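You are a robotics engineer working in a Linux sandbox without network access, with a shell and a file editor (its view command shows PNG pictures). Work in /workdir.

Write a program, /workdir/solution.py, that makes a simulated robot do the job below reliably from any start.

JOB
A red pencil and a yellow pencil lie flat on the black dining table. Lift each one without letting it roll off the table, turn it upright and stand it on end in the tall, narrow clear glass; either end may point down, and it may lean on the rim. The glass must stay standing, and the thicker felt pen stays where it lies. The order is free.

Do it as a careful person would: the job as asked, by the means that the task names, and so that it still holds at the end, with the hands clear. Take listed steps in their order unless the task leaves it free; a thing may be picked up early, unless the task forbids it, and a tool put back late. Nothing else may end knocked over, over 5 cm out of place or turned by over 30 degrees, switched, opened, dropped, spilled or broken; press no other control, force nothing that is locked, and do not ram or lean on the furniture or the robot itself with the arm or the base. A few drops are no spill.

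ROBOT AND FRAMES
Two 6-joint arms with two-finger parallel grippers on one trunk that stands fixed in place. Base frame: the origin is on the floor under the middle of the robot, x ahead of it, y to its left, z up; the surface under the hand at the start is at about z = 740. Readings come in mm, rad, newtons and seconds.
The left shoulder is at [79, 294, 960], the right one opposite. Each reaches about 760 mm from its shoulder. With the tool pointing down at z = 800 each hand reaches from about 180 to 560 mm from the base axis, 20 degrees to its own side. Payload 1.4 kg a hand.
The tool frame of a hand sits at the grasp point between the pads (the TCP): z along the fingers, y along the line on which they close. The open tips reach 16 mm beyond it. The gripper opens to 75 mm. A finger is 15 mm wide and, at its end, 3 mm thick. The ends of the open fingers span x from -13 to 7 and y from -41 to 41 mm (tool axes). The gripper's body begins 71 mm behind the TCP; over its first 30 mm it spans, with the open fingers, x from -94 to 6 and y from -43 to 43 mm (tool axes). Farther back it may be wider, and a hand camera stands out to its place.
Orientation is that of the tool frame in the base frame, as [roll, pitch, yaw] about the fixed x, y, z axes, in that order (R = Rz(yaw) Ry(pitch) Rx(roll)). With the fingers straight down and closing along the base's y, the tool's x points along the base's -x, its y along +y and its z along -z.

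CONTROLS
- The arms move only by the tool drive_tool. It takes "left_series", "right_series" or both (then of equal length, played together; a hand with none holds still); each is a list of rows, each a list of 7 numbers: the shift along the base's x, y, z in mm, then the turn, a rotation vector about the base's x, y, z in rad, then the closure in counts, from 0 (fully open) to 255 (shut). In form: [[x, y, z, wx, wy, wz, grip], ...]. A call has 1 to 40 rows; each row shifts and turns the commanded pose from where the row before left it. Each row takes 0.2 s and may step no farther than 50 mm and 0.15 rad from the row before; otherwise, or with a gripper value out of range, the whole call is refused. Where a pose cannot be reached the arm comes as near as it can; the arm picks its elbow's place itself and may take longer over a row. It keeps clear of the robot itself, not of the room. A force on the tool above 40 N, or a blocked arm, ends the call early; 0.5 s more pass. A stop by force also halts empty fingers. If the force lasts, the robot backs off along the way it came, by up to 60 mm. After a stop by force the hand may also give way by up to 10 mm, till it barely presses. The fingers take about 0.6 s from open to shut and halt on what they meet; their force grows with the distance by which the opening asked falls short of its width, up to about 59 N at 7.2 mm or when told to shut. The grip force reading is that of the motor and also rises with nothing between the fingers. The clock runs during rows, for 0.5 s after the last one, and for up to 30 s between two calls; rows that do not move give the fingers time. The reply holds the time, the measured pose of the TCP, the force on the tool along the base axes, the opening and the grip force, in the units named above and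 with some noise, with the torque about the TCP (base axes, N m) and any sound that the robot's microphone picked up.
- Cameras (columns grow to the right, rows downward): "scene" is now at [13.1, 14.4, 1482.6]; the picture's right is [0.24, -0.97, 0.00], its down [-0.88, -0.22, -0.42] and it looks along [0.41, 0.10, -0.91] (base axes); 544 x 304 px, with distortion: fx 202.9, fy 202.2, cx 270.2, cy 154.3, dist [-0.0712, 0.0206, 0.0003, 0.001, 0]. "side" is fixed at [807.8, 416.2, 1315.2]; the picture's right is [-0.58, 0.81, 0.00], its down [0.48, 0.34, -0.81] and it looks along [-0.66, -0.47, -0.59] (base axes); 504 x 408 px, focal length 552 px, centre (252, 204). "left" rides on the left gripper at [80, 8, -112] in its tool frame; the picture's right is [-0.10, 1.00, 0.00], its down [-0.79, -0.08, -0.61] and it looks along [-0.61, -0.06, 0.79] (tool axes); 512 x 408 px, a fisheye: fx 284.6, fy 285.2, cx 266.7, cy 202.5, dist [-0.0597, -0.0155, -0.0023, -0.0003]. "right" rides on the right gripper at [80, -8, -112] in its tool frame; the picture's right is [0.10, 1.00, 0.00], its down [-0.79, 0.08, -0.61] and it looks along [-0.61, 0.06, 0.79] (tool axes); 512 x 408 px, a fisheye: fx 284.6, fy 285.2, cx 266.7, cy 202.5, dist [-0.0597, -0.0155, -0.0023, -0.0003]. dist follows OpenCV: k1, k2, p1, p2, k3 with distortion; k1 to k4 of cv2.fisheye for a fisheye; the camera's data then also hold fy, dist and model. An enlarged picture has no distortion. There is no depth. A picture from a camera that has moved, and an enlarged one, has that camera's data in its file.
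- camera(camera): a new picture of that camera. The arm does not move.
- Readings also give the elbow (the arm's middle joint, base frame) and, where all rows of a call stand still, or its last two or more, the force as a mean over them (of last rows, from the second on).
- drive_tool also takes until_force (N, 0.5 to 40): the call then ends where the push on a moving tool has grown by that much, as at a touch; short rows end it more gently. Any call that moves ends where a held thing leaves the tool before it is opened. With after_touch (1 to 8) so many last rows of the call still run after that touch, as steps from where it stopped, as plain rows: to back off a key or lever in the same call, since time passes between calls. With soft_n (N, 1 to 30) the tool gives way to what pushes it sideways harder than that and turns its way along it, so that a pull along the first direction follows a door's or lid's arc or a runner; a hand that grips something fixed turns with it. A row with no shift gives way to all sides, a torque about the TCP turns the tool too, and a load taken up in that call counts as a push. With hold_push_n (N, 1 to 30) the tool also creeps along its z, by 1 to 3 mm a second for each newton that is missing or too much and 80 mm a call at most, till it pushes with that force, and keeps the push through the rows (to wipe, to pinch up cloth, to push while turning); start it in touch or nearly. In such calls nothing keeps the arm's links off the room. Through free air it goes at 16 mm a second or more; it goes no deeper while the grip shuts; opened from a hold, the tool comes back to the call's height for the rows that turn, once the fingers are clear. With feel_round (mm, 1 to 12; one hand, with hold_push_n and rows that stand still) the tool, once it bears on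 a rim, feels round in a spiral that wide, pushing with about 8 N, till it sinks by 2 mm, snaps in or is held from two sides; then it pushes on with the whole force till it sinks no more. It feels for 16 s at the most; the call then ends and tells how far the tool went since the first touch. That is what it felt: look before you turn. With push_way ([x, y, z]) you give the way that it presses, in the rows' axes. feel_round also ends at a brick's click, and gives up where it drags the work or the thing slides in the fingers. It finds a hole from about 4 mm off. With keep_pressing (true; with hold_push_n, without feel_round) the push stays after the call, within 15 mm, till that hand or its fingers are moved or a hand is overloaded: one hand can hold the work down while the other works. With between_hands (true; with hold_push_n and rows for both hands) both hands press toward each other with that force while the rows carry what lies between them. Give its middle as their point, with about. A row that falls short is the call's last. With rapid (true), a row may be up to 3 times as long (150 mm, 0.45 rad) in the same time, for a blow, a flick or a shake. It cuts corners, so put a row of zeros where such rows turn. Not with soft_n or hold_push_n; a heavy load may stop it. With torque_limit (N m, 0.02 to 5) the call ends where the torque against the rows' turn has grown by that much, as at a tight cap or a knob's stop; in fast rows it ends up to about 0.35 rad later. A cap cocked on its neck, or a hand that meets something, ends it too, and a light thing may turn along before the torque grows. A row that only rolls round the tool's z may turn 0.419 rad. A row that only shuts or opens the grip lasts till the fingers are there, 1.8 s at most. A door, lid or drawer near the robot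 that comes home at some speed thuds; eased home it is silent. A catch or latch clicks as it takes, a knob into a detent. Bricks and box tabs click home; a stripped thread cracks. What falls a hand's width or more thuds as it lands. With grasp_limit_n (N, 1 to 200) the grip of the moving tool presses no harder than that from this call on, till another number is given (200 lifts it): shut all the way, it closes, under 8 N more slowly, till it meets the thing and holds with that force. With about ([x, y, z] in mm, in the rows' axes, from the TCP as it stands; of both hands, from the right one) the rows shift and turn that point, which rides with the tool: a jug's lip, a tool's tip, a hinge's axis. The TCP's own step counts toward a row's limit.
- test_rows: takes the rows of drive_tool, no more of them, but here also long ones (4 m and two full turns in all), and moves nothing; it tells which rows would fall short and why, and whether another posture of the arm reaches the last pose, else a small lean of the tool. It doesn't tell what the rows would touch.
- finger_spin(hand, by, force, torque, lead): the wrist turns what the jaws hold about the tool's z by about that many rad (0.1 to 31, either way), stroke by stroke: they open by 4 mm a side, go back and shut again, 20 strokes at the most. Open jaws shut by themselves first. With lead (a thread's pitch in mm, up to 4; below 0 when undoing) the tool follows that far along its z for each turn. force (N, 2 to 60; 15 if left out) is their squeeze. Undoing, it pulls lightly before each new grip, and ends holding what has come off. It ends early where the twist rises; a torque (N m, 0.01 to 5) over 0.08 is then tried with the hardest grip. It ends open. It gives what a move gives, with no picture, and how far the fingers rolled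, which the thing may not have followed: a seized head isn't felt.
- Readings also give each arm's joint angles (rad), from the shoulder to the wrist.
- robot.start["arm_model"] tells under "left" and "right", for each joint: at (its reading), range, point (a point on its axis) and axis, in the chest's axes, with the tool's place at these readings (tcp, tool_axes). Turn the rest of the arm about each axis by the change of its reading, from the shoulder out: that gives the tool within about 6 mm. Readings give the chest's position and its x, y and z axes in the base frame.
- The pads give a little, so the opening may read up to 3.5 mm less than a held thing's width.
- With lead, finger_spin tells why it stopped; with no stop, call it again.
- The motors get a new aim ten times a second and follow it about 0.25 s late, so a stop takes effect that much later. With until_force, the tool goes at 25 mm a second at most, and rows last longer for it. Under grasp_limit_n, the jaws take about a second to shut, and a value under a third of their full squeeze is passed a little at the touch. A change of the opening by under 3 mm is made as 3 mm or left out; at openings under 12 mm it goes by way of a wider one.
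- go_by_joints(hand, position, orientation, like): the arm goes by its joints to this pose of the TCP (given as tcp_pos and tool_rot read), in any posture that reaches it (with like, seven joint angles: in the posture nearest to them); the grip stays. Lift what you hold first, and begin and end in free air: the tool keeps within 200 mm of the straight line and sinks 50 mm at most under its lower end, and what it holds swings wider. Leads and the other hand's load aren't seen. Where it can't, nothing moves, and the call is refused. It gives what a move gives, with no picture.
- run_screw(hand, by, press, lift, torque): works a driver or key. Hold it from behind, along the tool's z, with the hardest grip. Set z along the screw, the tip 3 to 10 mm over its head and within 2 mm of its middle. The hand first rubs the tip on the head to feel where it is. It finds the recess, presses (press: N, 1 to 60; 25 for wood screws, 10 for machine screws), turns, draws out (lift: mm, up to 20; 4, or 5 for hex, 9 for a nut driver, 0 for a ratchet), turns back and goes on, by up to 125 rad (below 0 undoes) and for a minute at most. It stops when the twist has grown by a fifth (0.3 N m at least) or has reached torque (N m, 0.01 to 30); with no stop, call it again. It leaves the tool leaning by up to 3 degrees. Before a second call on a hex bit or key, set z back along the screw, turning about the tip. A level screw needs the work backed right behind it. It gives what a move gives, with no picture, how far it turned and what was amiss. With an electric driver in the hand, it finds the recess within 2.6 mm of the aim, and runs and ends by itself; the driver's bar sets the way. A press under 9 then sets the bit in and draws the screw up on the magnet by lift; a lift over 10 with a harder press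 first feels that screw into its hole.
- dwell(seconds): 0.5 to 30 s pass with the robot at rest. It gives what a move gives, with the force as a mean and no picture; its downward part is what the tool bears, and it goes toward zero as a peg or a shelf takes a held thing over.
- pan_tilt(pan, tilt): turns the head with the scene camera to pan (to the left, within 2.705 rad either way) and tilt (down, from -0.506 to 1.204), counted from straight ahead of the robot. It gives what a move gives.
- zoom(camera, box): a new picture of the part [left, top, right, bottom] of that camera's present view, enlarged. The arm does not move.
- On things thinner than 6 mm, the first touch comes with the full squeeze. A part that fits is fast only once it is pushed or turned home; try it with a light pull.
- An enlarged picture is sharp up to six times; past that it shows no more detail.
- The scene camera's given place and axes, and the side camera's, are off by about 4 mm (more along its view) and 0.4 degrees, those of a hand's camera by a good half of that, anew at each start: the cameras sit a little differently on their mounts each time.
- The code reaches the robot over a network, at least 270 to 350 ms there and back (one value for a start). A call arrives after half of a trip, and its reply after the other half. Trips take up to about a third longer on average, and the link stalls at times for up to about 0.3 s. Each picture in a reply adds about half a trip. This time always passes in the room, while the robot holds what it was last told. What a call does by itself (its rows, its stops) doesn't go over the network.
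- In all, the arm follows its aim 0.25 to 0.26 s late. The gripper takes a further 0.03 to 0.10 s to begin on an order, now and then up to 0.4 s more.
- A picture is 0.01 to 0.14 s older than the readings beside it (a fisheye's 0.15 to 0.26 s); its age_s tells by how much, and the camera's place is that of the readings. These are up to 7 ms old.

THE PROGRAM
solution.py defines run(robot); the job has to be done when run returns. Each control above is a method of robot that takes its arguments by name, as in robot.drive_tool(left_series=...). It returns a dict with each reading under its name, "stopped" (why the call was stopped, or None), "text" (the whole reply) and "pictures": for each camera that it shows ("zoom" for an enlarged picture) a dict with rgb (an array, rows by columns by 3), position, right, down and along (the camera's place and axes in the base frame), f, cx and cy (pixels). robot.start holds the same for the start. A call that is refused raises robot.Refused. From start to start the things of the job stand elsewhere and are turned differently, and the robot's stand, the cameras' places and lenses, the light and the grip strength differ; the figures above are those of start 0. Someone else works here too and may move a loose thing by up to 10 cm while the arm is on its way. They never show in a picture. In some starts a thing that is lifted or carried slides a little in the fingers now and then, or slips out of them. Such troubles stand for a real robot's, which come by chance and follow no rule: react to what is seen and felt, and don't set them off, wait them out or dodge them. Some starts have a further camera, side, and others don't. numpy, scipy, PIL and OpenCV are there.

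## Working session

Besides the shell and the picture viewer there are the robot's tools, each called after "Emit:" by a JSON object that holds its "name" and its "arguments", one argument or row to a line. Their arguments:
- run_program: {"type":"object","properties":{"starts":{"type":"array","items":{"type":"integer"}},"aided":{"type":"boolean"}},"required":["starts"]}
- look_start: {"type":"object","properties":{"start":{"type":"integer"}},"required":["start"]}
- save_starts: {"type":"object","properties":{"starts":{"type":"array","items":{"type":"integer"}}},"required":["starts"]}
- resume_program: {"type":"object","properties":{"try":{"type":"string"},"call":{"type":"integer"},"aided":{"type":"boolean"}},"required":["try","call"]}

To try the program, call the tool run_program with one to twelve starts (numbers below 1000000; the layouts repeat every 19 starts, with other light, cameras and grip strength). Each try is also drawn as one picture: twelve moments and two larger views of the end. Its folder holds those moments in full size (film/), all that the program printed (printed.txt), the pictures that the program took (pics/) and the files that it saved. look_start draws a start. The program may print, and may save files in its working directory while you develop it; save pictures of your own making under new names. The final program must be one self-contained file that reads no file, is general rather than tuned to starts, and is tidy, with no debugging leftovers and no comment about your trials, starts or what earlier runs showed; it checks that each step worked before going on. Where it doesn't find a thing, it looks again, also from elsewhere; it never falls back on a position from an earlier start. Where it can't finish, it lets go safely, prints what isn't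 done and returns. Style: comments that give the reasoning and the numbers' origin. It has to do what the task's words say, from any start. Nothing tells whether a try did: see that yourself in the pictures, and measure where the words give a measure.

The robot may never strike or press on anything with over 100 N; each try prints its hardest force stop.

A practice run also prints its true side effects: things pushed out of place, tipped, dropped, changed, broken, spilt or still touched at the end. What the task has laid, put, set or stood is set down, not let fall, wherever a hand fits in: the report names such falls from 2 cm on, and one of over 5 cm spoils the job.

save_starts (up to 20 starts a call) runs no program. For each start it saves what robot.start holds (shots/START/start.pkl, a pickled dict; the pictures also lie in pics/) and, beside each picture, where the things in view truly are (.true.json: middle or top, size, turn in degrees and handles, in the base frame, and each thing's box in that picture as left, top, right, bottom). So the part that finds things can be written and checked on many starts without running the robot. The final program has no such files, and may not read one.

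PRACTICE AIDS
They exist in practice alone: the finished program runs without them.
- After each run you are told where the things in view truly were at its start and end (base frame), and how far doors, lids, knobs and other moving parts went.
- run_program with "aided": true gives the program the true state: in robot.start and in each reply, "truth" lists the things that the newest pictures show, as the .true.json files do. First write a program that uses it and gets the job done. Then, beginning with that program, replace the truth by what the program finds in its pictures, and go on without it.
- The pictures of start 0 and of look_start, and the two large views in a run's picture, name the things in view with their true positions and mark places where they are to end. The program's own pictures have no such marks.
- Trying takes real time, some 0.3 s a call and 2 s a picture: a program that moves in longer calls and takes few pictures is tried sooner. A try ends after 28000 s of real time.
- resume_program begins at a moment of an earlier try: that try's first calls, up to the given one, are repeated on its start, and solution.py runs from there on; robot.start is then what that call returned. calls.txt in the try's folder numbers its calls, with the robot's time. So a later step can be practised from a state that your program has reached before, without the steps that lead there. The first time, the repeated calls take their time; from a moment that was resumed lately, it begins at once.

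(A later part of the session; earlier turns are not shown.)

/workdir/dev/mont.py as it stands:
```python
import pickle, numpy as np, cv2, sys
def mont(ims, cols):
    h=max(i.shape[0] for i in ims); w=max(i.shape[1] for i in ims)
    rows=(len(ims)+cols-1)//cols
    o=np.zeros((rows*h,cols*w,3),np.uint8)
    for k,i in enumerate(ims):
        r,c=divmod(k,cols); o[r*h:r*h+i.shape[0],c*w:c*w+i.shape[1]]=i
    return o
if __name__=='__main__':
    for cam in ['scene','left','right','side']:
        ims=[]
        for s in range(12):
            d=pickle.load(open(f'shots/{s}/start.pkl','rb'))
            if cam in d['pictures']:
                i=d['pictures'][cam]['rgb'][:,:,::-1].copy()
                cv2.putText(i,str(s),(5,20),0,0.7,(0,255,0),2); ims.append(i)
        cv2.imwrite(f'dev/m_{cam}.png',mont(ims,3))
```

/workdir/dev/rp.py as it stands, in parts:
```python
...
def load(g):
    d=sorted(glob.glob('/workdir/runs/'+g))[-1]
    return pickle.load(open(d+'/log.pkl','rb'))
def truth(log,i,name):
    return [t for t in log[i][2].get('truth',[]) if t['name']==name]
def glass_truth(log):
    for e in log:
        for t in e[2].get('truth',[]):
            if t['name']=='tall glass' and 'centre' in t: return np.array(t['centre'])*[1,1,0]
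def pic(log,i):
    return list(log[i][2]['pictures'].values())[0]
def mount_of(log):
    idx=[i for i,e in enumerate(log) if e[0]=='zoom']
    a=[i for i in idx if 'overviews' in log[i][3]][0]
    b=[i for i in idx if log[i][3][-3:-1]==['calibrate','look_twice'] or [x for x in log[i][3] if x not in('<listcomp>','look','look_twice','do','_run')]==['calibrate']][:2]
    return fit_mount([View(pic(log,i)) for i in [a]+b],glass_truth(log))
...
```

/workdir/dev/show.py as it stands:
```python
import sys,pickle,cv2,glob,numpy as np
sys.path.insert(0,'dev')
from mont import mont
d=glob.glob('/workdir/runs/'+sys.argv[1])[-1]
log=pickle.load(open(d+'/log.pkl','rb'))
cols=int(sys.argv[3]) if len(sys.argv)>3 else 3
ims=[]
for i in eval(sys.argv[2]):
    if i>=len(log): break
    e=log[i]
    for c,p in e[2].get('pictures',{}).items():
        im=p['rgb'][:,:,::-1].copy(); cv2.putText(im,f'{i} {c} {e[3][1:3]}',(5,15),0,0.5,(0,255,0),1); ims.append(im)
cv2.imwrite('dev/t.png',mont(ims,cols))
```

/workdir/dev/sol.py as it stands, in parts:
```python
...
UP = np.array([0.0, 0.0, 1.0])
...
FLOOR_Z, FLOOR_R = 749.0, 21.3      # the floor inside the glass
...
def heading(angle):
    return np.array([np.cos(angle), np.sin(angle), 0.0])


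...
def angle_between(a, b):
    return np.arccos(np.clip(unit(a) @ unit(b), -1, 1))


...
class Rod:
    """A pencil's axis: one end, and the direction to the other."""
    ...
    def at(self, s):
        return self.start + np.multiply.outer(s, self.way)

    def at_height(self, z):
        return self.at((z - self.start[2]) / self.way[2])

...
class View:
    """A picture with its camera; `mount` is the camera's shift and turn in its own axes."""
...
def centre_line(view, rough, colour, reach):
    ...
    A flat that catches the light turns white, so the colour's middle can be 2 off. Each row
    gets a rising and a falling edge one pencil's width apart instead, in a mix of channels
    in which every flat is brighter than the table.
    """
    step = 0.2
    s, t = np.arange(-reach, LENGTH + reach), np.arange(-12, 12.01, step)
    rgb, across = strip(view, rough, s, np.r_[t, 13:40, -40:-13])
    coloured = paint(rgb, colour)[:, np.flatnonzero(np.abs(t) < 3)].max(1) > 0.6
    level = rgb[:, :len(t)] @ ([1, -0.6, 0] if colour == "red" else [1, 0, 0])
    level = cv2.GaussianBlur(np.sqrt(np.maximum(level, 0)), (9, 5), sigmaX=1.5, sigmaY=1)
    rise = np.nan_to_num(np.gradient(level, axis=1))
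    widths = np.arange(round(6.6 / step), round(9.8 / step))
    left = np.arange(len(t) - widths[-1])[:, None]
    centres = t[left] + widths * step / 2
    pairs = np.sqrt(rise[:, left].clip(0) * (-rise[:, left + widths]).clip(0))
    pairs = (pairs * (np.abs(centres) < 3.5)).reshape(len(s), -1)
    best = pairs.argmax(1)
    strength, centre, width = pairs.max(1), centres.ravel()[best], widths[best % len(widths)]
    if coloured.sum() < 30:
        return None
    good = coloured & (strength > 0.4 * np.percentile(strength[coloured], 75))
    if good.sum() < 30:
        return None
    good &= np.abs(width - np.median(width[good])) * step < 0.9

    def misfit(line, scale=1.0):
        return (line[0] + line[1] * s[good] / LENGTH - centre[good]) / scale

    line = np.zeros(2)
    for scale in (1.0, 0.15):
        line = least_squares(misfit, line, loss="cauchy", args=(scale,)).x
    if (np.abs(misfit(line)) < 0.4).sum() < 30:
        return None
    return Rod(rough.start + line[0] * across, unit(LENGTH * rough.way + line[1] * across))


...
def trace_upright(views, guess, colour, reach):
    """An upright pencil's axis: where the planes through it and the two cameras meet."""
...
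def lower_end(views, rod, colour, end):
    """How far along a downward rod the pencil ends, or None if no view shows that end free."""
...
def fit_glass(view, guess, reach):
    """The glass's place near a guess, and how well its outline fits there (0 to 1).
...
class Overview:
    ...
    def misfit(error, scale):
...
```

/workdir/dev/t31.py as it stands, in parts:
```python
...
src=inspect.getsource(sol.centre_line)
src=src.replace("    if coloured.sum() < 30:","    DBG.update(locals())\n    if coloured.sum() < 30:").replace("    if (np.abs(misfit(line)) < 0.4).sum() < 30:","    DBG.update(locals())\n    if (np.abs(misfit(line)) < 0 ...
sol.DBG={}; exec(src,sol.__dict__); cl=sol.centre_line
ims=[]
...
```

View /workdir/dev/t.png

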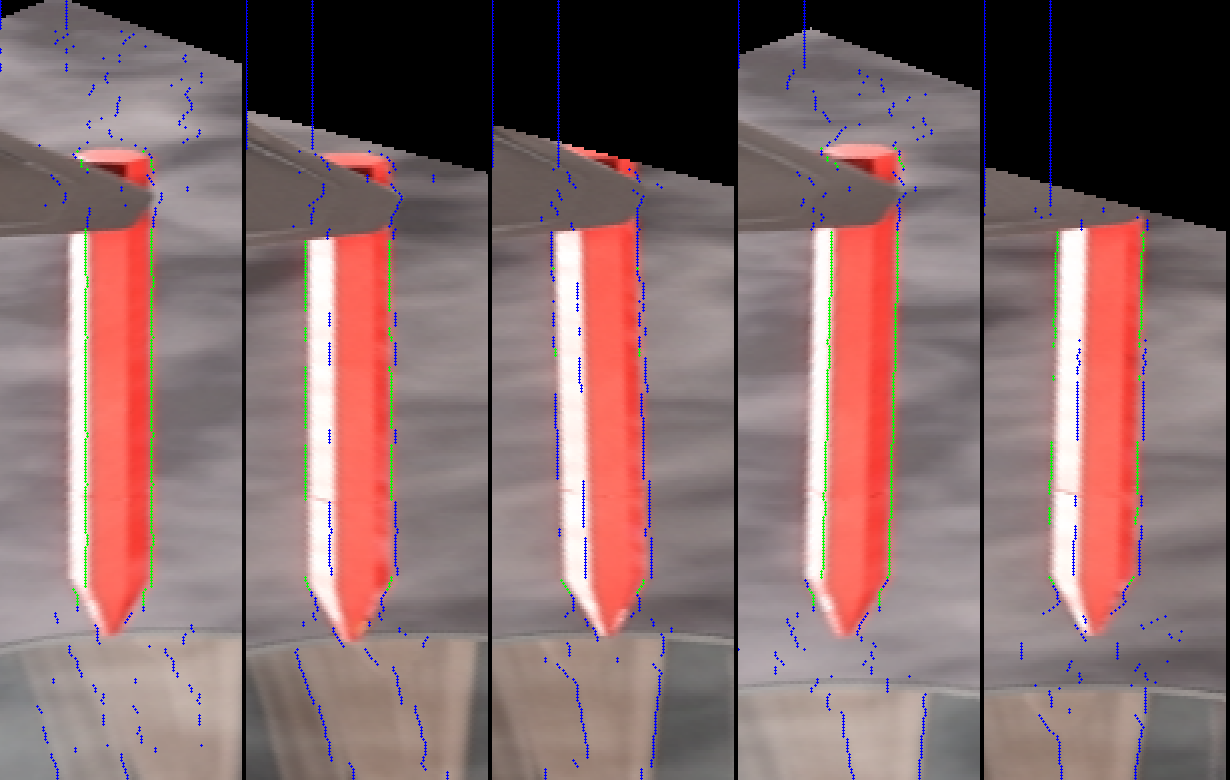

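```bash
cd /workdir/dev && python - <<'EOF'
from rp import *
log=load('016_start150')
print(log[48][2]['truth'])
print(log[48][3])
EOF
ls /workdir/runs/*/log.pkl | wc -l; cat mkset.py; cat t27.py
```

```text
[{'name': 'coloured pencil', 'centre': [557.0, -5.0, 982.0], 'size': [160.0, 8.0, 7.0], 'yaw': 152.0, 'tilt': 85, 'foot_top_z': [902.0, 1062.0]}, {'name': 'tall glass', 'top': [540.0, -5.0, 749.0], 'size': [32.0, 32.0], 'yaw': -90.0}, {'name': 'coloured pencil', 'centre': [470.0, -175.0, 744.0], 'size': [160.0, 8.0, 7.0], 'yaw': -90.0, 'tilt': 0, 'foot_top_z': [740.0, 747.0]}, {'name': 'tall glass', 'centre': [540.0, -5.0, 810.0], 'size': [64.0, 62.0, 140.0], 'yaw': -90.0, 'tilt': 0, 'foot_top_z': [740.0, 881.0]}, {'name': 'felt pen', 'centre': [640.0, -155.0, 746.0], 'size': [135.0, 12.0, 11.0], 'yaw': -90.0, 'tilt': 0, 'foot_top_z': [740.0, 751.0]}]
['do', 'stand', 'hover', 'sight_held', 'look_twice', 'look']
94
from rp import *
import os
sets=pickle.load(open('lying.pkl','rb')) if os.path.exists('lying.pkl') else {}
for d in sorted(glob.glob('/workdir/runs/0[1-9]?_*')):
    n=d.split('/')[-1]
    if n in sets or not os.path.exists(d+'/log.pkl'): continue
    log=load(n)
    if not any(e[2].get('truth') for e in log): continue
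    m=mount_of(log if not n.startswith('013') else load('012_start140')); items=[]
    for i,e in enumerate(log):
        if e[0] not in('zoom','camera') or 'refused' in e[2]: continue
        ps=truth(log,i,'coloured pencil')
        if len(ps)!=2: continue
        st=e[3]; kind='over' if 'overviews' in st else 'near' if ('on_table' in st or st[-2:]==['_do','look']) else 'hand' if 'sight_lying' in st else None
        if kind is None: continue
        rods={c:Rod(np.r_[p['centre'][:2],LYING_Z]-80*heading(np.radians(p['yaw'])),heading(np.radians(p['yaw']))) for c,p in zip(('red','yellow'),ps) if p['centre'][2]<746}
        items.append((i,kind,{c:(r.start,r.way) for c,r in rods.items()}))
    sets[n]=(m,items)
pickle.dump(sets,open('lying.pkl','wb'))
from rp import *
sets=pickle.load(open('lying.pkl','rb')); kinds=sys.argv[1].split(','); rng=np.random.default_rng(0)
cnt={}; out={}
for n,(m,items) in sets.items():
    if len(sys.argv)>2 and not any(n.startswith(p) for p in sys.argv[2].split(',')): continue
    log=load(n); seen=set()
    for i,kind,rods in items:
        if kind not in kinds: continue
        v=View(pic(log,i),m if kind!='hand' else np.zeros(6))
        rods={c:Rod(*r) for c,r in rods.items()}
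        if len(rods)==2 and rods['red'].distance(rods['yellow'].at(np.arange(0,160,5.))).min()<15: continue
        o=None
        for c,r in rods.items():
            key=(kind,c,tuple(r.start.round()),tuple(v.place.round()),tuple(v.axes[:,2].round(1)))
            if key in seen: continue
            seen.add(key); bad=None
            if kind=='over':
                o=o or Overview(v); gs=o.pencil_guesses(c)
                k=[j for j,g in enumerate(gs) if np.linalg.norm(g.at(80)-r.at(80))<25 and abs(g.way@r.way)>0.98]
                if k[:1]!=[0]: bad=f'rank {k} of {len(gs)}'
            elif kind=='near':
                px=v.pixel(r.at(np.array([-3,163.])))
                if (px<0).any() or (px>v.size).any() or np.linalg.norm(px.mean(0)-v.size/2)>60: continue
                rod,L=trace_lying(v,Rod(r.start+np.r_[rng.normal(0,5,2),0],r.way),c,30)
                if abs(L-160)>=10: bad=f'L {L:.0f}'
                else:
                    b=blunt_end_first(v,rod,L); e=np.linalg.norm(b.at(np.array([0,160.]))-r.at(np.array([0,160.])),axis=1).max()
                    out[n,i,c]=(L,e)
                    if e>7.5 or abs(L-160)>6: bad=f'err {e:.0f} L {L:.0f}'
            else:
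                h=log[i][1]['camera']; tcp=np.array(log[i-1][2][h+'_tcp_pos']); ax=Rotation.from_euler('xyz',log[i-1][2][h+'_tool_rot']).as_matrix()
                if r.distance(np.r_[tcp[:2],LYING_Z])>22: continue
                r=r if r.way@ax[:,0]>0 else r.reversed()
                rod,L=trace_lying(v,r,c,30); stub=(tcp+ax@PINCH-r.start)@r.way
                if L<40: bad=f'L {L:.0f}'
                else:
                    e=(rod.start-r.start)@r.way if stub<45 else (rod.at(L)-r.at(160))@r.way; a=np.cross(rod.at(stub)-r.at(stub),r.way)[2]
                    out[n,i,c]=(L,e,a,np.degrees(np.cross(rod.way,r.way)[2]))
                    if abs(e)>14 or abs(a)>14: bad=f'along {e:.0f} across {a:.0f} L {L:.0f} stub {stub:.0f}'
            cnt[kind]=cnt.get(kind,0)+1
            if bad: print(n,i,kind,c,r.at(80)[:2],bad)
print(cnt); pickle.dump(out,open('/tmp/o_%s.pkl'%sys.argv[1],'wb'))
```

```bash
cd /workdir/dev && cat > mkup.py <<'EOF'
"""dataset of upright sightings: pairs of zooms in sight_held / look_at_glass"""
from rp import *
import os
lying=pickle.load(open('lying.pkl','rb'))
os.makedirs('up',exist_ok=True)
for d in sorted(glob.glob('/workdir/runs/0[1-9]?_*')):
    n=d.split('/')[-1]
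    if os.path.exists(f'up/{n}.pkl') or not os.path.exists(d+'/log.pkl') or n.startswith('013') or n=='011_start140': continue
    log=load(n)
    if not any(e[2].get('truth') for e in log): continue
    m=lying[n][0] if n in lying else mount_of(log); g=glass_truth(log); items=[]
    z=[i for i,e in enumerate(log) if e[0]=='zoom']
    k=0
    while k<len(z)-1:
        i,j=z[k],z[k+1]; st=log[i][3]
        kind='held' if 'sight_held' in st else 'stock' if 'look_at_glass' in st else None
        if kind is None or log[j][3]!=st or j-i>2: k+=1; continue
        k+=2
        ps=truth(log,i,'coloured pencil')
        if len(ps)!=2: continue
        rods={}
        for c,p in zip(('red','yellow'),ps):
            if p['centre'][2]<800: continue
            t,y=np.radians(p['tilt']),np.radians(p['yaw'])
            w=np.cos(t)*heading(y)-np.sin(t)*UP
            rods[c]=(np.array(p['centre']),w)
        if not rods: continue
        if kind=='held':
            c=max(rods,key=lambda c:rods[c][0][2])
            items.append((i,'hover' if 'hover' in st else 'insert',c,rods,[pic(log,i),pic(log,j)]))
        else:
            items.append((i,'stock',None,rods,[pic(log,i),pic(log,j)]))
    pickle.dump((m,g,items),open(f'up/{n}.pkl','wb'))
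EOF
time python mkup.py; du -sh up; ls up | wc -l
cat > t32.py <<'EOF'
"""upright regression: python t32.py OUT [half]"""
from rp import *
import os
rng=np.random.default_rng(0); out={}
files=sorted(glob.glob('up/*.pkl'))
for f in files[int(sys.argv[2])::2]:
    m,g,items=pickle.load(open(f,'rb')); n=os.path.basename(f)[:-4]
    for i,kind,c,rods,pics in items:
        views=[View(p,m) for p in pics]
        (a,sa),(b,sb)=(fit_glass(v,g,8) for v in views); gl=(a+b)/2
        out[n,i,'glass',kind]=(min(sa,sb),np.linalg.norm(a-b))
        for col in ([c] if c else rods):
            cen,w=rods[col]; cen=cen-g+gl
            rng=np.random.default_rng(i)
            if kind=='stock':
                rod=trace_upright(views,Rod(gl+FLOOR_Z*UP,UP),col,30)
                out[n,i,col,kind]=None if rod is None else (np.linalg.norm(rod.at_height(cen[2])-cen),0,np.degrees(angle_between(-rod.way,w)))
                continue
            guess=Rod(cen-80*w+rng.normal(0,2 if kind=='insert' else 8,3),w)
            rod=trace_upright(views,guess,col,20 if kind=='insert' else 50)
            if rod is None: out[n,i,col,kind]=None; continue
            # which end is down is not in the truth: a sharp one unless the overshoot says otherwise
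            es=[lower_end(views,rod,col,e) for e in('sharp','blunt')]
            dz=np.nan if es[0] is None else min(((rod.at(e-80)-cen)[2] for e in es),key=abs)
            out[n,i,col,kind]=(np.linalg.norm(rod.at_height(cen[2])-cen),dz,np.degrees(angle_between(rod.way,w)))
pickle.dump(out,open(f'/tmp/u_{sys.argv[1]}_{sys.argv[2]}.pkl','wb'))
EOF
cat > cu.py <<'EOF'
import sys,pickle,numpy as np
for name in sys.argv[1:]:
    o={}
    for h in '01': o.update(pickle.load(open(f'/tmp/u_{name}_{h}.pkl','rb')))
    print('==',name)
    for kind in('hover','insert','stock'):
        G=np.array([v for k,v in o.items() if k[2:]==('glass',kind)])
        print(kind,'glass min score %.2f max gap %.1f'%(G[:,0].min(),G[:,1].max()),'bad',[(k[0],k[1],np.round(v,2).tolist()) for k,v in o.items() if k[2:]==('glass',kind) and (v[0]<0.36 or v[1]>2.2)])
        for c in('red','yellow'):
            v=[x for k,x in o.items() if k[2:]==(c,kind)]; a=np.array([x for x in v if x is not None])
            q=lambda x:' '.join('%.1f'%y for y in np.nanpercentile(np.abs(x),[50,90,99,100]))
            print(' ',c,len(v),'None',[k[:2] for k,x in o.items() if k[2:]==(c,kind) and x is None],'| xy',q(a[:,0]),'| z',q(a[:,1]),'nan',np.isnan(a[:,1]).sum(),'| deg',q(a[:,2]))
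EOF
export OMP_NUM_THREADS=1; time (python t32.py base 0 & python t32.py base 1; wait); python cu.py base
```

```text
545M	up
54
== base
hover glass min score 0.47 max gap 1.2 bad []
  red 120 None [] | xy 1.5 2.6 4.1 5.5 | z 0.7 1.7 4.6 5.4 nan 0 | deg 0.8 6.5 9.7 10.0
  yellow 124 None [] | xy 1.1 2.3 4.4 12.2 | z 1.4 3.3 4.4 14.8 nan 1 | deg 6.9 11.3 15.6 16.5
insert glass min score 0.41 max gap 1.5 bad []
  red 100 None [] | xy 0.9 2.1 3.5 4.7 | z 1.3 2.1 3.4 4.3 nan 11 | deg 1.0 6.7 8.3 8.4
  yellow 102 None [] | xy 1.1 1.9 3.3 3.3 | z 0.8 2.1 6.4 7.4 nan 2 | deg 8.0 11.1 12.2 12.6
stock glass min score 0.47 max gap 2.8 bad [('016_start155', 127, [0.47, 2.81])]
  red 92 None [('010_start126', 127)] | xy 0.6 1.4 2.3 3.0 | z 0.0 0.0 0.0 0.0 nan 0 | deg 1.6 4.7 27.4 28.4
  yellow 82 None [] | xy 0.7 1.2 1.6 1.8 | z 0.0 0.0 0.0 0.0 nan 0 | deg 15.7 24.7 29.3 29.8
real	0m9.561s
user	0m6.461s
sys	0m1.707s

real	0m38.963s
user	1m6.073s
sys	0m5.031s
```

```bash
cd /workdir/dev && python - <<'EOF'
s=open('t32.py').read()
s=s.replace("np.degrees(angle_between(-rod.way,w))","min(np.degrees(angle_between(-rod.way,w*k)) for k in(1,np.array([-1,-1,1])))").replace("np.degrees(angle_between(rod.way,w))","min(np.degrees(angle_between(rod.way,w*k)) for k in(1,np.array([-1,-1,1])))")
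open('t32.py','w').write(s)
s=open('cu.py').read()
s+="            print('    worst',[(k[0],k[1],np.round(x,1).tolist()) for k,x in o.items() if k[2:]==(c,kind) and x is not None and (x[0]>4 or abs(x[1])>6 or x[2]>3.5)])\n"
open('cu.py','w').write(s)
EOF
export OMP_NUM_THREADS=1; (python t32.py base 0 & python t32.py base 1; wait); cp sol.py sol_v3.py
python - <<'EOF'
s=open('/workdir/dev/sol.py').read()
s=s.replace('''    level = rgb[:, :len(t)] @ ([1, -0.6, 0] if colour == "red" else [1, 0, 0])
''','''    level, green = rgb[:, :len(t), 0], rgb[:, :len(t), 1]
    if colour == "red":
        # Its dark flats stand out only by their lack of green; a white one is not to lose by it.
        level = level - 0.6 * np.fmin(green, np.fmax.reduce(green[:, np.abs(t) > 7].T)[:, None])
''')
s=s.replace('''    good &= np.abs(width - np.median(width[good])) * step < 0.9
''','''    alike = np.abs(width[:, None] - width[good]) * step < 0.5
    good &= np.abs(width - width[alike.sum(1).argmax()]) * step < 0.9
''')
open('/workdir/dev/sol.py','w').write(s)
EOF
(python t32.py a 0 & python t32.py a 1; wait); python cu.py base a
```

```text
== base
hover glass min score 0.47 max gap 1.2 bad []
  red 120 None [] | xy 1.5 2.6 4.1 5.5 | z 0.7 1.7 4.6 5.4 nan 0 | deg 0.6 2.0 4.0 4.2
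    worst [('010_start126', 119, [3.3, 4.7, 4.0]), ('012_start145', 152, [3.7, 5.4, 3.8]), ('016_start150', 54, [4.0, -2.6, 1.0]), ('017_start166', 160, [4.1, 4.0, 0.2]), ('011_start134', 162, [1.2, 0.7, 4.2]), ('016_start149', 47, [5.5, 2.6, 0.5])]
  yellow 124 None [] | xy 1.1 2.3 4.4 12.2 | z 1.4 3.3 4.4 14.8 nan 1 | deg 0.5 2.0 4.7 7.0
    worst [('010_start126', 42, [1.0, 2.1, 4.3]), ('011_start137', 65, [4.8, 1.7, 1.4]), ('012_start145', 210, [0.8, -0.3, 3.9]), ('017_start164', 41, [0.8, 1.9, 4.0]), ('010_start130', 134, [2.2, -2.6, 7.0]), ('012_start140', 209, [12.2, 14.8, 4.9])]
insert glass min score 0.41 max gap 1.5 bad []
  red 100 None [] | xy 0.9 2.1 3.5 4.7 | z 1.3 2.1 3.4 4.3 nan 11 | deg 0.8 3.1 3.9 3.9
    worst [('012_start147', 189, [1.2, 0.1, 3.7]), ('014_start143', 54, [1.3, -0.7, 3.9]), ('016_start150', 73, [4.7, -4.3, 1.1]), ('014_start140', 70, [2.4, 1.7, 3.5]), ('016_start149', 53, [1.9, 0.1, 3.9]), ('016_start149', 60, [0.9, -1.3, 3.6])]
  yellow 102 None [] | xy 1.1 1.9 3.3 3.3 | z 0.8 2.1 6.4 7.4 nan 2 | deg 0.4 1.4 3.3 3.8
    worst [('017_start170', 114, [2.3, -7.4, 1.1]), ('010_start130', 154, [1.8, 0.1, 3.8]), ('011_start141', 84, [1.4, -6.4, 1.3])]
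stock glass min score 0.47 max gap 2.8 bad [('016_start155', 127, [0.47, 2.81])]
  red 92 None [('010_start126', 127)] | xy 0.6 1.4 2.3 3.0 | z 0.0 0.0 0.0 0.0 nan 0 | deg 1.5 4.2 8.7 9.4
    worst [('011_start133', 155, [1.5, 0.0, 8.6]), ('014_start143', 72, [0.3, 0.0, 5.1]), ('014_start143', 127, [1.3, 0.0, 3.5]), ('016_start150', 99, [3.0, 0.0, 4.7]), ('016_start154', 126, [1.2, 0.0, 3.9]), ('016_start158', 94, [0.9, 0.0, 3.6]), ('010_start130', 70, [0.5, 0.0, 4.2]), ('010_start130', 86, [0.5, 0.0, 4.3]), ('010_start130', 111, [0.4, 0.0, 4.2]), ('011_start134', 199, [0.6, 0.0, 6.2]), ('014_start137', 265, [0.5, 0.0, 9.4]), ('014_start140', 87, [2.0, 0.0, 4.0]), ('014_start140', 149, [1.3, 0.0, 4.1]), ('016_start149', 70, [0.7, 0.0, 4.1]), ('016_start149', 124, [1.2, 0.0, 4.2]), ('016_start153', 72, [1.5, 0.0, 4.7]), ('016_start153', 112, [1.5, 0.0, 4.8]), ('016_start153', 168, [0.6, 0.0, 4.6])]
  yellow 82 None [] | xy 0.7 1.2 1.6 1.8 | z 0.0 0.0 0.0 0.0 nan 0 | deg 0.5 8.0 10.2 11.3
    worst [('010_start129', 125, [0.6, 0.0, 8.5]), ('011_start142', 133, [0.5, 0.0, 8.6]), ('014_start139', 137, [0.8, 0.0, 7.6]), ('014_start143', 127, [0.9, 0.0, 8.1]), ('016_start154', 126, [1.0, 0.0, 8.2]), ('016_start156', 144, [0.5, 0.0, 6.8]), ('016_start158', 156, [1.8, 0.0, 5.8]), ('017_start168', 123, [1.0, 0.0, 9.7]), ('010_start130', 171, [0.5, 0.0, 8.8]), ('011_start138', 125, [0.6, 0.0, 8.5]), ('016_start149', 124, [1.5, 0.0, 9.9]), ('016_start157', 138, [0.3, 0.0, 7.4]), ('017_start161', 128, [0.4, 0.0, 11.3]), ('017_start163', 136, [0.3, 0.0, 3.7]), ('017_start167', 131, [0.9, 0.0, 6.3])]
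== a
hover glass min score 0.47 max gap 1.2 bad []
  red 120 None [] | xy 1.5 2.5 4.1 5.5 | z 0.7 1.8 4.6 5.4 nan 0 | deg 0.5 2.0 4.0 4.3
    worst [('010_start126', 119, [3.3, 4.7, 4.0]), ('012_start145', 152, [3.6, 5.4, 3.8]), ('017_start166', 160, [4.2, 4.2, 0.1]), ('011_start134', 162, [1.3, 0.9, 4.3]), ('016_start149', 47, [5.5, 2.6, 0.5])]
  yellow 124 None [] | xy 1.1 2.3 4.4 12.2 | z 1.4 3.3 4.4 14.8 nan 1 | deg 0.5 2.0 4.7 7.0
    worst [('010_start126', 42, [1.0, 2.1, 4.3]), ('011_start137', 65, [4.8, 1.7, 1.4]), ('012_start145', 210, [0.8, -0.3, 3.9]), ('017_start164', 41, [0.8, 1.9, 4.0]), ('010_start130', 134, [2.2, -2.6, 7.0]), ('012_start140', 209, [12.2, 14.8, 4.9])]
insert glass min score 0.41 max gap 1.5 bad []
  red 100 None [] | xy 1.0 2.1 3.2 4.6 | z 1.3 2.1 2.8 3.2 nan 11 | deg 0.9 3.3 5.5 6.3
    worst [('012_start147', 189, [1.2, 0.3, 3.8]), ('014_start143', 54, [1.3, -0.3, 4.0]), ('014_start130', 230, [4.6, nan, 5.5]), ('014_start130', 237, [1.7, nan, 6.3]), ('014_start140', 70, [2.4, 1.7, 3.6]), ('016_start149', 53, [1.9, 0.6, 4.0]), ('016_start149', 60, [0.9, -1.1, 3.6]), ('016_start153', 54, [1.9, 1.3, 3.5])]
  yellow 102 None [] | xy 1.1 1.9 3.3 3.4 | z 0.8 2.1 6.4 7.4 nan 2 | deg 0.4 1.4 3.3 3.8
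    worst [('017_start170', 114, [2.3, -7.4, 1.1]), ('010_start130', 154, [1.8, 0.1, 3.8]), ('011_start141', 84, [1.4, -6.4, 1.3])]
stock glass min score 0.47 max gap 2.8 bad [('016_start155', 127, [0.47, 2.81])]
  red 92 None [('010_start126', 127)] | xy 0.6 1.4 2.7 5.6 | z 0.0 0.0 0.0 0.0 nan 0 | deg 1.5 4.2 8.7 9.5
    worst [('011_start133', 155, [1.5, 0.0, 8.6]), ('012_start147', 207, [0.4, 0.0, 3.5]), ('014_start143', 72, [0.2, 0.0, 5.1]), ('014_start143', 127, [1.3, 0.0, 3.5]), ('016_start154', 126, [1.2, 0.0, 4.0]), ('016_start158', 94, [1.0, 0.0, 3.7]), ('010_start130', 70, [0.5, 0.0, 4.2]), ('010_start130', 86, [0.5, 0.0, 4.3]), ('010_start130', 111, [0.4, 0.0, 4.1]), ('011_start134', 199, [0.6, 0.0, 6.2]), ('014_start137', 265, [0.5, 0.0, 9.5]), ('014_start140', 87, [2.1, 0.0, 4.0]), ('014_start140', 149, [1.4, 0.0, 4.0]), ('016_start149', 70, [0.8, 0.0, 4.2]), ('016_start149', 124, [1.2, 0.0, 4.2]), ('016_start153', 72, [1.5, 0.0, 5.0]), ('016_start153', 112, [1.5, 0.0, 4.9]), ('016_start153', 168, [0.6, 0.0, 4.6]), ('016_start155', 71, [5.6, 0.0, 3.9])]
  yellow 82 None [] | xy 0.7 1.2 1.6 1.8 | z 0.0 0.0 0.0 0.0 nan 0 | deg 0.5 8.0 10.2 11.3
    worst [('010_start129', 125, [0.6, 0.0, 8.5]), ('011_start142', 133, [0.5, 0.0, 8.6]), ('014_start139', 137, [0.8, 0.0, 7.6]), ('014_start143', 127, [0.9, 0.0, 8.1]), ('016_start154', 126, [1.0, 0.0, 8.2]), ('016_start156', 144, [0.5, 0.0, 6.9]), ('016_start158', 156, [1.8, 0.0, 5.8]), ('017_start168', 123, [1.0, 0.0, 9.7]), ('010_start130', 171, [0.5, 0.0, 8.8]), ('011_start138', 125, [0.6, 0.0, 8.5]), ('016_start149', 124, [1.5, 0.0, 9.9]), ('016_start157', 138, [0.3, 0.0, 7.4]), ('017_start161', 128, [0.4, 0.0, 11.3]), ('017_start163', 136, [0.3, 0.0, 3.7]), ('017_start167', 131, [0.9, 0.0, 6.3])]
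```

```bash
cd /workdir/dev && python - <<'EOF'
s=open('/workdir/dev/sol.py').read()
s=s.replace('''        level = level - 0.6 * np.fmin(green, np.fmax.reduce(green[:, np.abs(t) > 7].T)[:, None])
''','''        beside = np.fmax.reduce(green[:, np.abs(t) > 7], axis=1, keepdims=True, initial=150)
        level = level - 0.6 * np.minimum(green, beside)
''')
open('/workdir/dev/sol.py','w').write(s)
s=open('cu.py').read()
s=s.replace("or x[2]>3.5)","or (x[2]>3.5 and kind!='stock'))")
open('cu.py','w').write(s)
EOF
export OMP_NUM_THREADS=1; (python t32.py b 0 & python t32.py b 1; wait); python cu.py b; cd ..; python dev/tr.py 012_start140 200 220 | cut -c1-150;  python dev/show.py '012_start140' "[209,211]" 2
```

```text
== b
hover glass min score 0.47 max gap 1.2 bad []
  red 120 None [] | xy 1.5 2.5 4.2 5.5 | z 0.7 1.8 4.7 5.4 nan 0 | deg 0.6 2.0 4.0 4.3
    worst [('010_start126', 119, [3.3, 4.7, 4.0]), ('012_start145', 152, [3.6, 5.4, 3.8]), ('017_start166', 160, [4.3, 4.5, 0.1]), ('011_start134', 162, [1.4, 0.9, 4.3]), ('016_start149', 47, [5.5, 2.6, 0.5])]
  yellow 124 None [] | xy 1.1 2.3 4.4 12.2 | z 1.4 3.3 4.4 14.8 nan 1 | deg 0.5 2.0 4.7 7.0
    worst [('010_start126', 42, [1.0, 2.1, 4.3]), ('011_start137', 65, [4.8, 1.7, 1.4]), ('012_start145', 210, [0.8, -0.3, 3.9]), ('017_start164', 41, [0.8, 1.9, 4.0]), ('010_start130', 134, [2.2, -2.6, 7.0]), ('012_start140', 209, [12.2, 14.8, 4.9])]
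insert glass min score 0.41 max gap 1.5 bad []
  red 100 None [] | xy 0.9 2.1 3.2 4.5 | z 1.2 2.1 3.3 3.7 nan 11 | deg 0.9 3.3 5.5 6.3
    worst [('012_start147', 189, [1.2, 0.3, 3.8]), ('014_start143', 54, [1.3, -0.3, 4.0]), ('014_start130', 230, [4.5, nan, 5.5]), ('014_start130', 237, [1.7, nan, 6.3]), ('014_start140', 70, [2.4, 1.7, 3.6]), ('016_start149', 53, [1.9, 0.6, 4.0]), ('016_start149', 60, [0.9, -1.1, 3.6]), ('016_start153', 54, [1.9, 1.4, 3.5])]
  yellow 102 None [] | xy 1.1 1.9 3.3 3.4 | z 0.8 2.1 6.4 7.4 nan 2 | deg 0.4 1.4 3.3 3.8
    worst [('017_start170', 114, [2.3, -7.4, 1.1]), ('010_start130', 154, [1.8, 0.1, 3.8]), ('011_start141', 84, [1.4, -6.4, 1.3])]
stock glass min score 0.47 max gap 2.8 bad [('016_start155', 127, [0.47, 2.81])]
  red 92 None [('010_start126', 127)] | xy 0.6 1.4 2.3 2.3 | z 0.0 0.0 0.0 0.0 nan 0 | deg 1.5 4.2 8.7 9.4
    worst []
  yellow 82 None [] | xy 0.7 1.2 1.6 1.8 | z 0.0 0.0 0.0 0.0 nan 0 | deg 0.5 8.0 10.2 11.3
    worst []
200 driv stand.hover.rise r n8 g255 p[ 382.8  -70.9 1082.3] lag[ 1.6 -0.7 -8.7] w6.3 F[ 2.7  0.1 -1.3] 
201 driv stand.hover r n8 g255 p[ 469.3   28.9 1092. ] lag[-0.1 -3.3  0.4] w6.3 F[-3.5 -4.1 -2.1] 
202 driv stand.hover.steer r n4 g255 p[ 470.8   32.5 1068.5] lag[ 1.4 -3.   3.3] w6.3 F[ 0.4 -1.7  1. ] 
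203 zoom stand.hover.sight_held [444 164 744]y-159t0 [484  28 984]y46t84
205 zoom stand.hover.sight_held [444 164 744]y-159t0 [484  28 984]y46t84
206 driv stand.hover.rise r n2 g255 p[ 471.5   32.9 1086.7] lag[ 2.1 -2.6 -5.4] w6.3 F[-2.2 -2.7 -2.9] 
207 driv stand.hover r n2 g255 p[ 469.2   32.  1084.8] lag[ 2.9  0.5 -7.5] w6.3 F[6.4 5.3 2.5] 
208 driv stand.hover.steer r n3 g255 p[ 466.    31.1 1065.2] lag[ 2.6  0.2 -8.5] w6.3 F[3.1 2.7 1.2] 
209 zoom stand.hover.sight_held [444 164 744]y-159t0 [476  31 980]y24t84
211 zoom stand.hover.sight_held [444 164 744]y-159t0 [477  34 980]y13t87
212 driv stand.hover.rise r n1 g255 p[ 466.    30.7 1065.3] lag[ 2.6 -0.2 -9.6] w5.8 F[ 0.9  1.3 -1. ] 
213 driv stand.hover r n2 g255 p[ 471.7   29.5 1067.2] lag[ 3.2  0.1 -8. ] w5.8 F[3.3 2.4 0.5] 
214 driv stand.hover.steer r n3 g255 p[ 468.1   28.3 1050.2] lag[ 2.7 -1.  -6.9] w5.8 F[5.4 3.6 1.7] 
215 zoom stand.hover.sight_held [444 164 744]y-159t0 [489  30 965]y79t88
217 zoom stand.hover.sight_held [444 164 744]y-159t0 [488  30 965]y78t88
218 driv stand.hover.rise r n2 g255 p[ 468.3   28.1 1080. ] lag[  2.9  -1.2 -12.2] w5.8 F[ 1.3 -0.6 -2.6] 
219 driv stand.hover r n2 g255 p[ 465.9   27.3 1096.2] lag[-0.  -2.1  2.7] w5.8 F[-3.7 -3.8 -2.7] 
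```

View /workdir/dev/t.png

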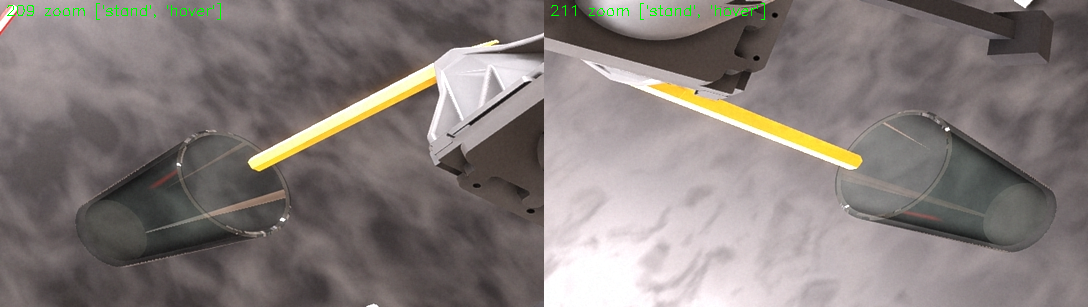

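```bash
cd /workdir/dev && cat > t33.py <<'EOF'
from rp import *
import sol,inspect
src=inspect.getsource(sol.centre_line)
src=src.replace("    if coloured.sum() < 30:","    DBG.update(locals())\n    if coloured.sum() < 30:").replace("    if (np.abs(misfit(line)) < 0.4).sum() < 30:","    DBG.update(locals())\n    if (np.abs(misfit(line)) < 0.4).sum() < 30:")
sol.DBG={}; exec(src,sol.__dict__); cl=sol.centre_line
ims=[]
def spy(view,rough,colour,reach):
    sol.DBG.clear(); r=cl(view,rough,colour,reach); D=sol.DBG
    print(colour,r is not None,'coloured',D['coloured'].sum(),'good',D.get('good',np.zeros(1)).sum(), D.get('line'), 'inl',(np.abs(D['misfit'](D['line']))<0.4).sum() if 'line' in D else None)
    im=np.nan_to_num(D['rgb'][:,:len(D['t'])]).astype(np.uint8)[:,:,::-1]
    im=cv2.resize(im,None,fx=1.5,fy=3,interpolation=cv2.INTER_NEAREST)
    for k in range(len(D['s'])):
        for sg in(-1,1):
            x=int(((D['centre'][k]+sg*D['width'][k]*0.1)+12)/0.2*1.5)
            cv2.circle(im,(x,k*3+1),1,(0,255,0) if 'good' in D and D['good'][k] else (255,0,0),-1)
    ims.append(im)
    return r
sol.centre_line=spy
for n,want in eval(sys.argv[1]):
    m,g,items=pickle.load(open(f'up/{n}.pkl','rb'))
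    for i,kind,c,rods,pics in items:
        if i!=want: continue
        views=[View(p,m) for p in pics]
        for col in ([c] if c else ['red']):
            cen,w=rods[col]
            trace_upright(views,Rod(cen-80*w,w) if c else Rod(g+FLOOR_Z*UP,UP),col,20 if kind=='insert' else 50 if c else 30)
h=max(i.shape[0] for i in ims)
cv2.imwrite('t.png',np.hstack([np.pad(i,((0,h-i.shape[0]),(0,4),(0,0))) for i in ims]))
EOF
python t33.py "[('014_start130',230),('016_start149',47),('016_start149',53),('010_start126',127)]"
```

```text
red True coloured 160 good 137 [-0.69  0.61] inl 137
red True coloured 160 good 105 [-2.9  3.3] inl 82
red True coloured 151 good 123 [0.08 0.37] inl 122
red True coloured 148 good 118 [-0.59  0.34] inl 118
red True coloured 150 good 132 [-0.53  1.03] inl 131
red True coloured 146 good 126 [ 1.12 -1.21] inl 126
red False coloured 0 good 0.0 None inl None
```

View /workdir/dev/t.png

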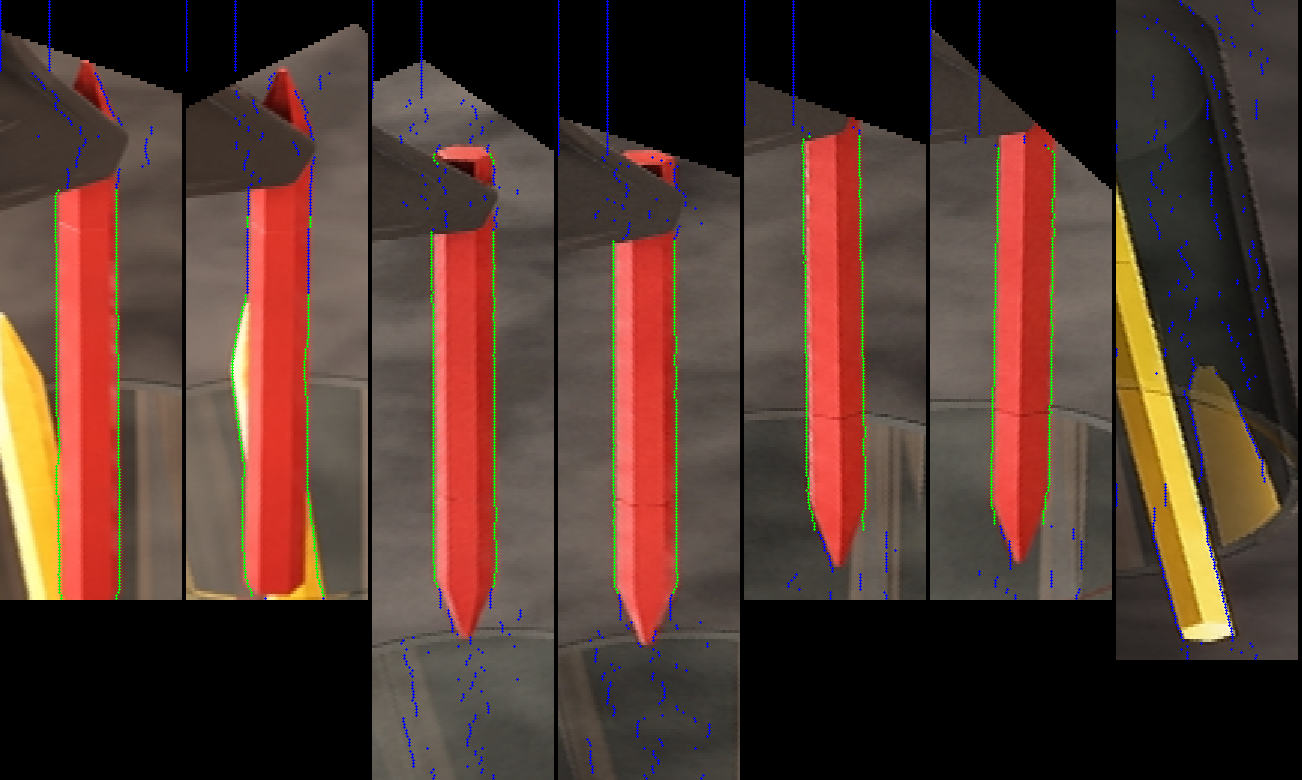

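```bash
cd /workdir/dev && python - <<'EOF'
s=open('/workdir/dev/sol.py').read()
a=s.index("    level, green = rgb[:, :len(t), 0]"); b=s.index("    level = cv2.GaussianBlur(np.sqrt")
s=s[:a]+'''    level, green, blue = np.moveaxis(rgb[:, :len(t)], -1, 0)
    if colour == "red":
        # Its dark flats stand out by their lack of green, and a white one by its excess of blue.
        beside = np.fmax.reduce(blue[:, np.abs(t) > 7], axis=1, keepdims=True, initial=150)
        level = level - 0.6 * (green - (blue - beside).clip(0))
'''+s[b:]
open('/workdir/dev/sol.py','w').write(s)
EOF
export OMP_NUM_THREADS=1; (python t32.py c 0 & python t32.py c 1; wait); python cu.py c; cat cmp.py
```

```text
== c
hover glass min score 0.47 max gap 1.2 bad []
  red 120 None [] | xy 1.4 2.5 4.2 5.5 | z 0.7 1.8 4.7 5.4 nan 0 | deg 0.6 2.0 4.0 4.3
    worst [('010_start126', 119, [3.3, 4.7, 4.0]), ('012_start145', 152, [3.6, 5.4, 3.8]), ('017_start166', 160, [4.3, 4.5, 0.1]), ('011_start134', 162, [1.4, 0.9, 4.3]), ('016_start149', 47, [5.5, 2.6, 0.5])]
  yellow 124 None [] | xy 1.1 2.3 4.4 12.2 | z 1.4 3.3 4.4 14.8 nan 1 | deg 0.5 2.0 4.7 7.0
    worst [('010_start126', 42, [1.0, 2.1, 4.3]), ('011_start137', 65, [4.8, 1.7, 1.4]), ('012_start145', 210, [0.8, -0.3, 3.9]), ('017_start164', 41, [0.8, 1.9, 4.0]), ('010_start130', 134, [2.2, -2.6, 7.0]), ('012_start140', 209, [12.2, 14.8, 4.9])]
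insert glass min score 0.41 max gap 1.5 bad []
  red 100 None [] | xy 0.9 2.1 3.2 4.6 | z 1.2 2.1 3.2 3.3 nan 11 | deg 0.9 3.3 5.5 6.3
    worst [('012_start147', 189, [1.2, 0.3, 3.8]), ('014_start143', 54, [1.3, -0.3, 4.0]), ('014_start130', 230, [4.6, nan, 5.5]), ('014_start130', 237, [1.6, nan, 6.3]), ('014_start140', 70, [2.4, 1.7, 3.6]), ('016_start149', 53, [1.9, 0.6, 4.0]), ('016_start149', 60, [0.9, -1.1, 3.6])]
  yellow 102 None [] | xy 1.1 1.9 3.3 3.4 | z 0.8 2.1 6.4 7.4 nan 2 | deg 0.4 1.4 3.3 3.8
    worst [('017_start170', 114, [2.3, -7.4, 1.1]), ('010_start130', 154, [1.8, 0.1, 3.8]), ('011_start141', 84, [1.4, -6.4, 1.3])]
stock glass min score 0.47 max gap 2.8 bad [('016_start155', 127, [0.47, 2.81])]
  red 92 None [('010_start126', 127)] | xy 0.6 1.4 2.3 2.3 | z 0.0 0.0 0.0 0.0 nan 0 | deg 1.5 4.2 8.7 9.4
    worst []
  yellow 82 None [] | xy 0.7 1.2 1.6 1.8 | z 0.0 0.0 0.0 0.0 nan 0 | deg 0.5 8.0 10.2 11.3
    worst []
import pickle,numpy as np
np.set_printoptions(precision=1,suppress=True)
a=pickle.load(open('/tmp/o_hand0.pkl','rb')); b=pickle.load(open('/tmp/o_hand.pkl','rb'))
d={k:np.array(b[k])-a[k] for k in a if k in b}; D=np.array(list(d.values())); print(D.mean(0),D.std(0))
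for k,v in d.items():
    if abs(v[1])>2 or abs(v[2])>1: print(k,np.array(a[k]),v)
n=np.array(list(pickle.load(open('/tmp/o_over,near.pkl','rb')).values())); print(n.mean(0),n.std(0),n.min(0),n.max(0))
```

```bash
cd /workdir/dev && python - <<'EOF'
s=open('/workdir/dev/sol.py').read()
s=s.replace('''    alike = np.abs(width[:, None] - width[good]) * step < 0.5
    good &= np.abs(width - width[alike.sum(1).argmax()]) * step < 0.9
''','''    good &= np.abs(width - np.median(width[good])) * step < 0.9
''')
open('/workdir/dev/sol.py','w').write(s)
EOF
export OMP_NUM_THREADS=1; (python t32.py d 0 & python t32.py d 1; wait); python cu.py d; python t33.py "[('014_start130',230),('016_start150',48),('016_start150',54),('016_start150',73)]"
```

```text
== d
hover glass min score 0.47 max gap 1.2 bad []
  red 120 None [] | xy 1.4 2.5 4.2 5.5 | z 0.7 1.8 4.7 5.4 nan 0 | deg 0.6 2.0 4.0 4.3
    worst [('010_start126', 119, [3.3, 4.7, 4.0]), ('012_start145', 152, [3.6, 5.4, 3.8]), ('017_start166', 160, [4.3, 4.5, 0.1]), ('011_start134', 162, [1.4, 0.9, 4.3]), ('016_start149', 47, [5.5, 2.6, 0.5])]
  yellow 124 None [] | xy 1.1 2.3 4.4 12.2 | z 1.4 3.3 4.4 14.8 nan 1 | deg 0.5 2.0 4.7 7.0
    worst [('010_start126', 42, [1.0, 2.1, 4.3]), ('011_start137', 65, [4.8, 1.7, 1.4]), ('012_start145', 210, [0.8, -0.3, 3.9]), ('017_start164', 41, [0.8, 1.9, 4.0]), ('010_start130', 134, [2.2, -2.6, 7.0]), ('012_start140', 209, [12.2, 14.8, 4.9])]
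insert glass min score 0.41 max gap 1.5 bad []
  red 100 None [] | xy 0.9 2.1 2.8 3.2 | z 1.3 2.1 3.2 3.3 nan 11 | deg 0.8 3.1 3.9 3.9
    worst [('012_start147', 189, [1.2, 0.1, 3.7]), ('014_start143', 54, [1.3, -0.7, 3.9]), ('014_start140', 70, [2.4, 1.7, 3.6]), ('016_start149', 53, [1.9, 0.1, 3.9]), ('016_start149', 60, [0.9, -1.3, 3.6])]
  yellow 102 None [] | xy 1.1 1.9 3.3 3.3 | z 0.8 2.1 6.4 7.4 nan 2 | deg 0.4 1.4 3.3 3.8
    worst [('017_start170', 114, [2.3, -7.4, 1.1]), ('010_start130', 154, [1.8, 0.1, 3.8]), ('011_start141', 84, [1.4, -6.4, 1.3])]
stock glass min score 0.47 max gap 2.8 bad [('016_start155', 127, [0.47, 2.81])]
  red 92 None [('010_start126', 127)] | xy 0.6 1.4 2.1 2.2 | z 0.0 0.0 0.0 0.0 nan 0 | deg 1.5 4.2 8.7 9.4
    worst []
  yellow 82 None [] | xy 0.7 1.2 1.6 1.8 | z 0.0 0.0 0.0 0.0 nan 0 | deg 0.5 8.0 10.2 11.3
    worst []
red True coloured 160 good 137 [-0.69  0.61] inl 137
red True coloured 160 good 137 [ 0.58 -0.69] inl 78
red True coloured 155 good 122 [-0.37 -0.16] inl 122
red True coloured 150 good 120 [-0.92  0.26] inl 120
red True coloured 149 good 120 [-1.44  0.5 ] inl 120
red True coloured 156 good 124 [-0.56 -0.07] inl 124
red True coloured 158 good 124 [-1.69  1.92] inl 124
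red True coloured 152 good 121 [-0.48  0.01] inl 121
```

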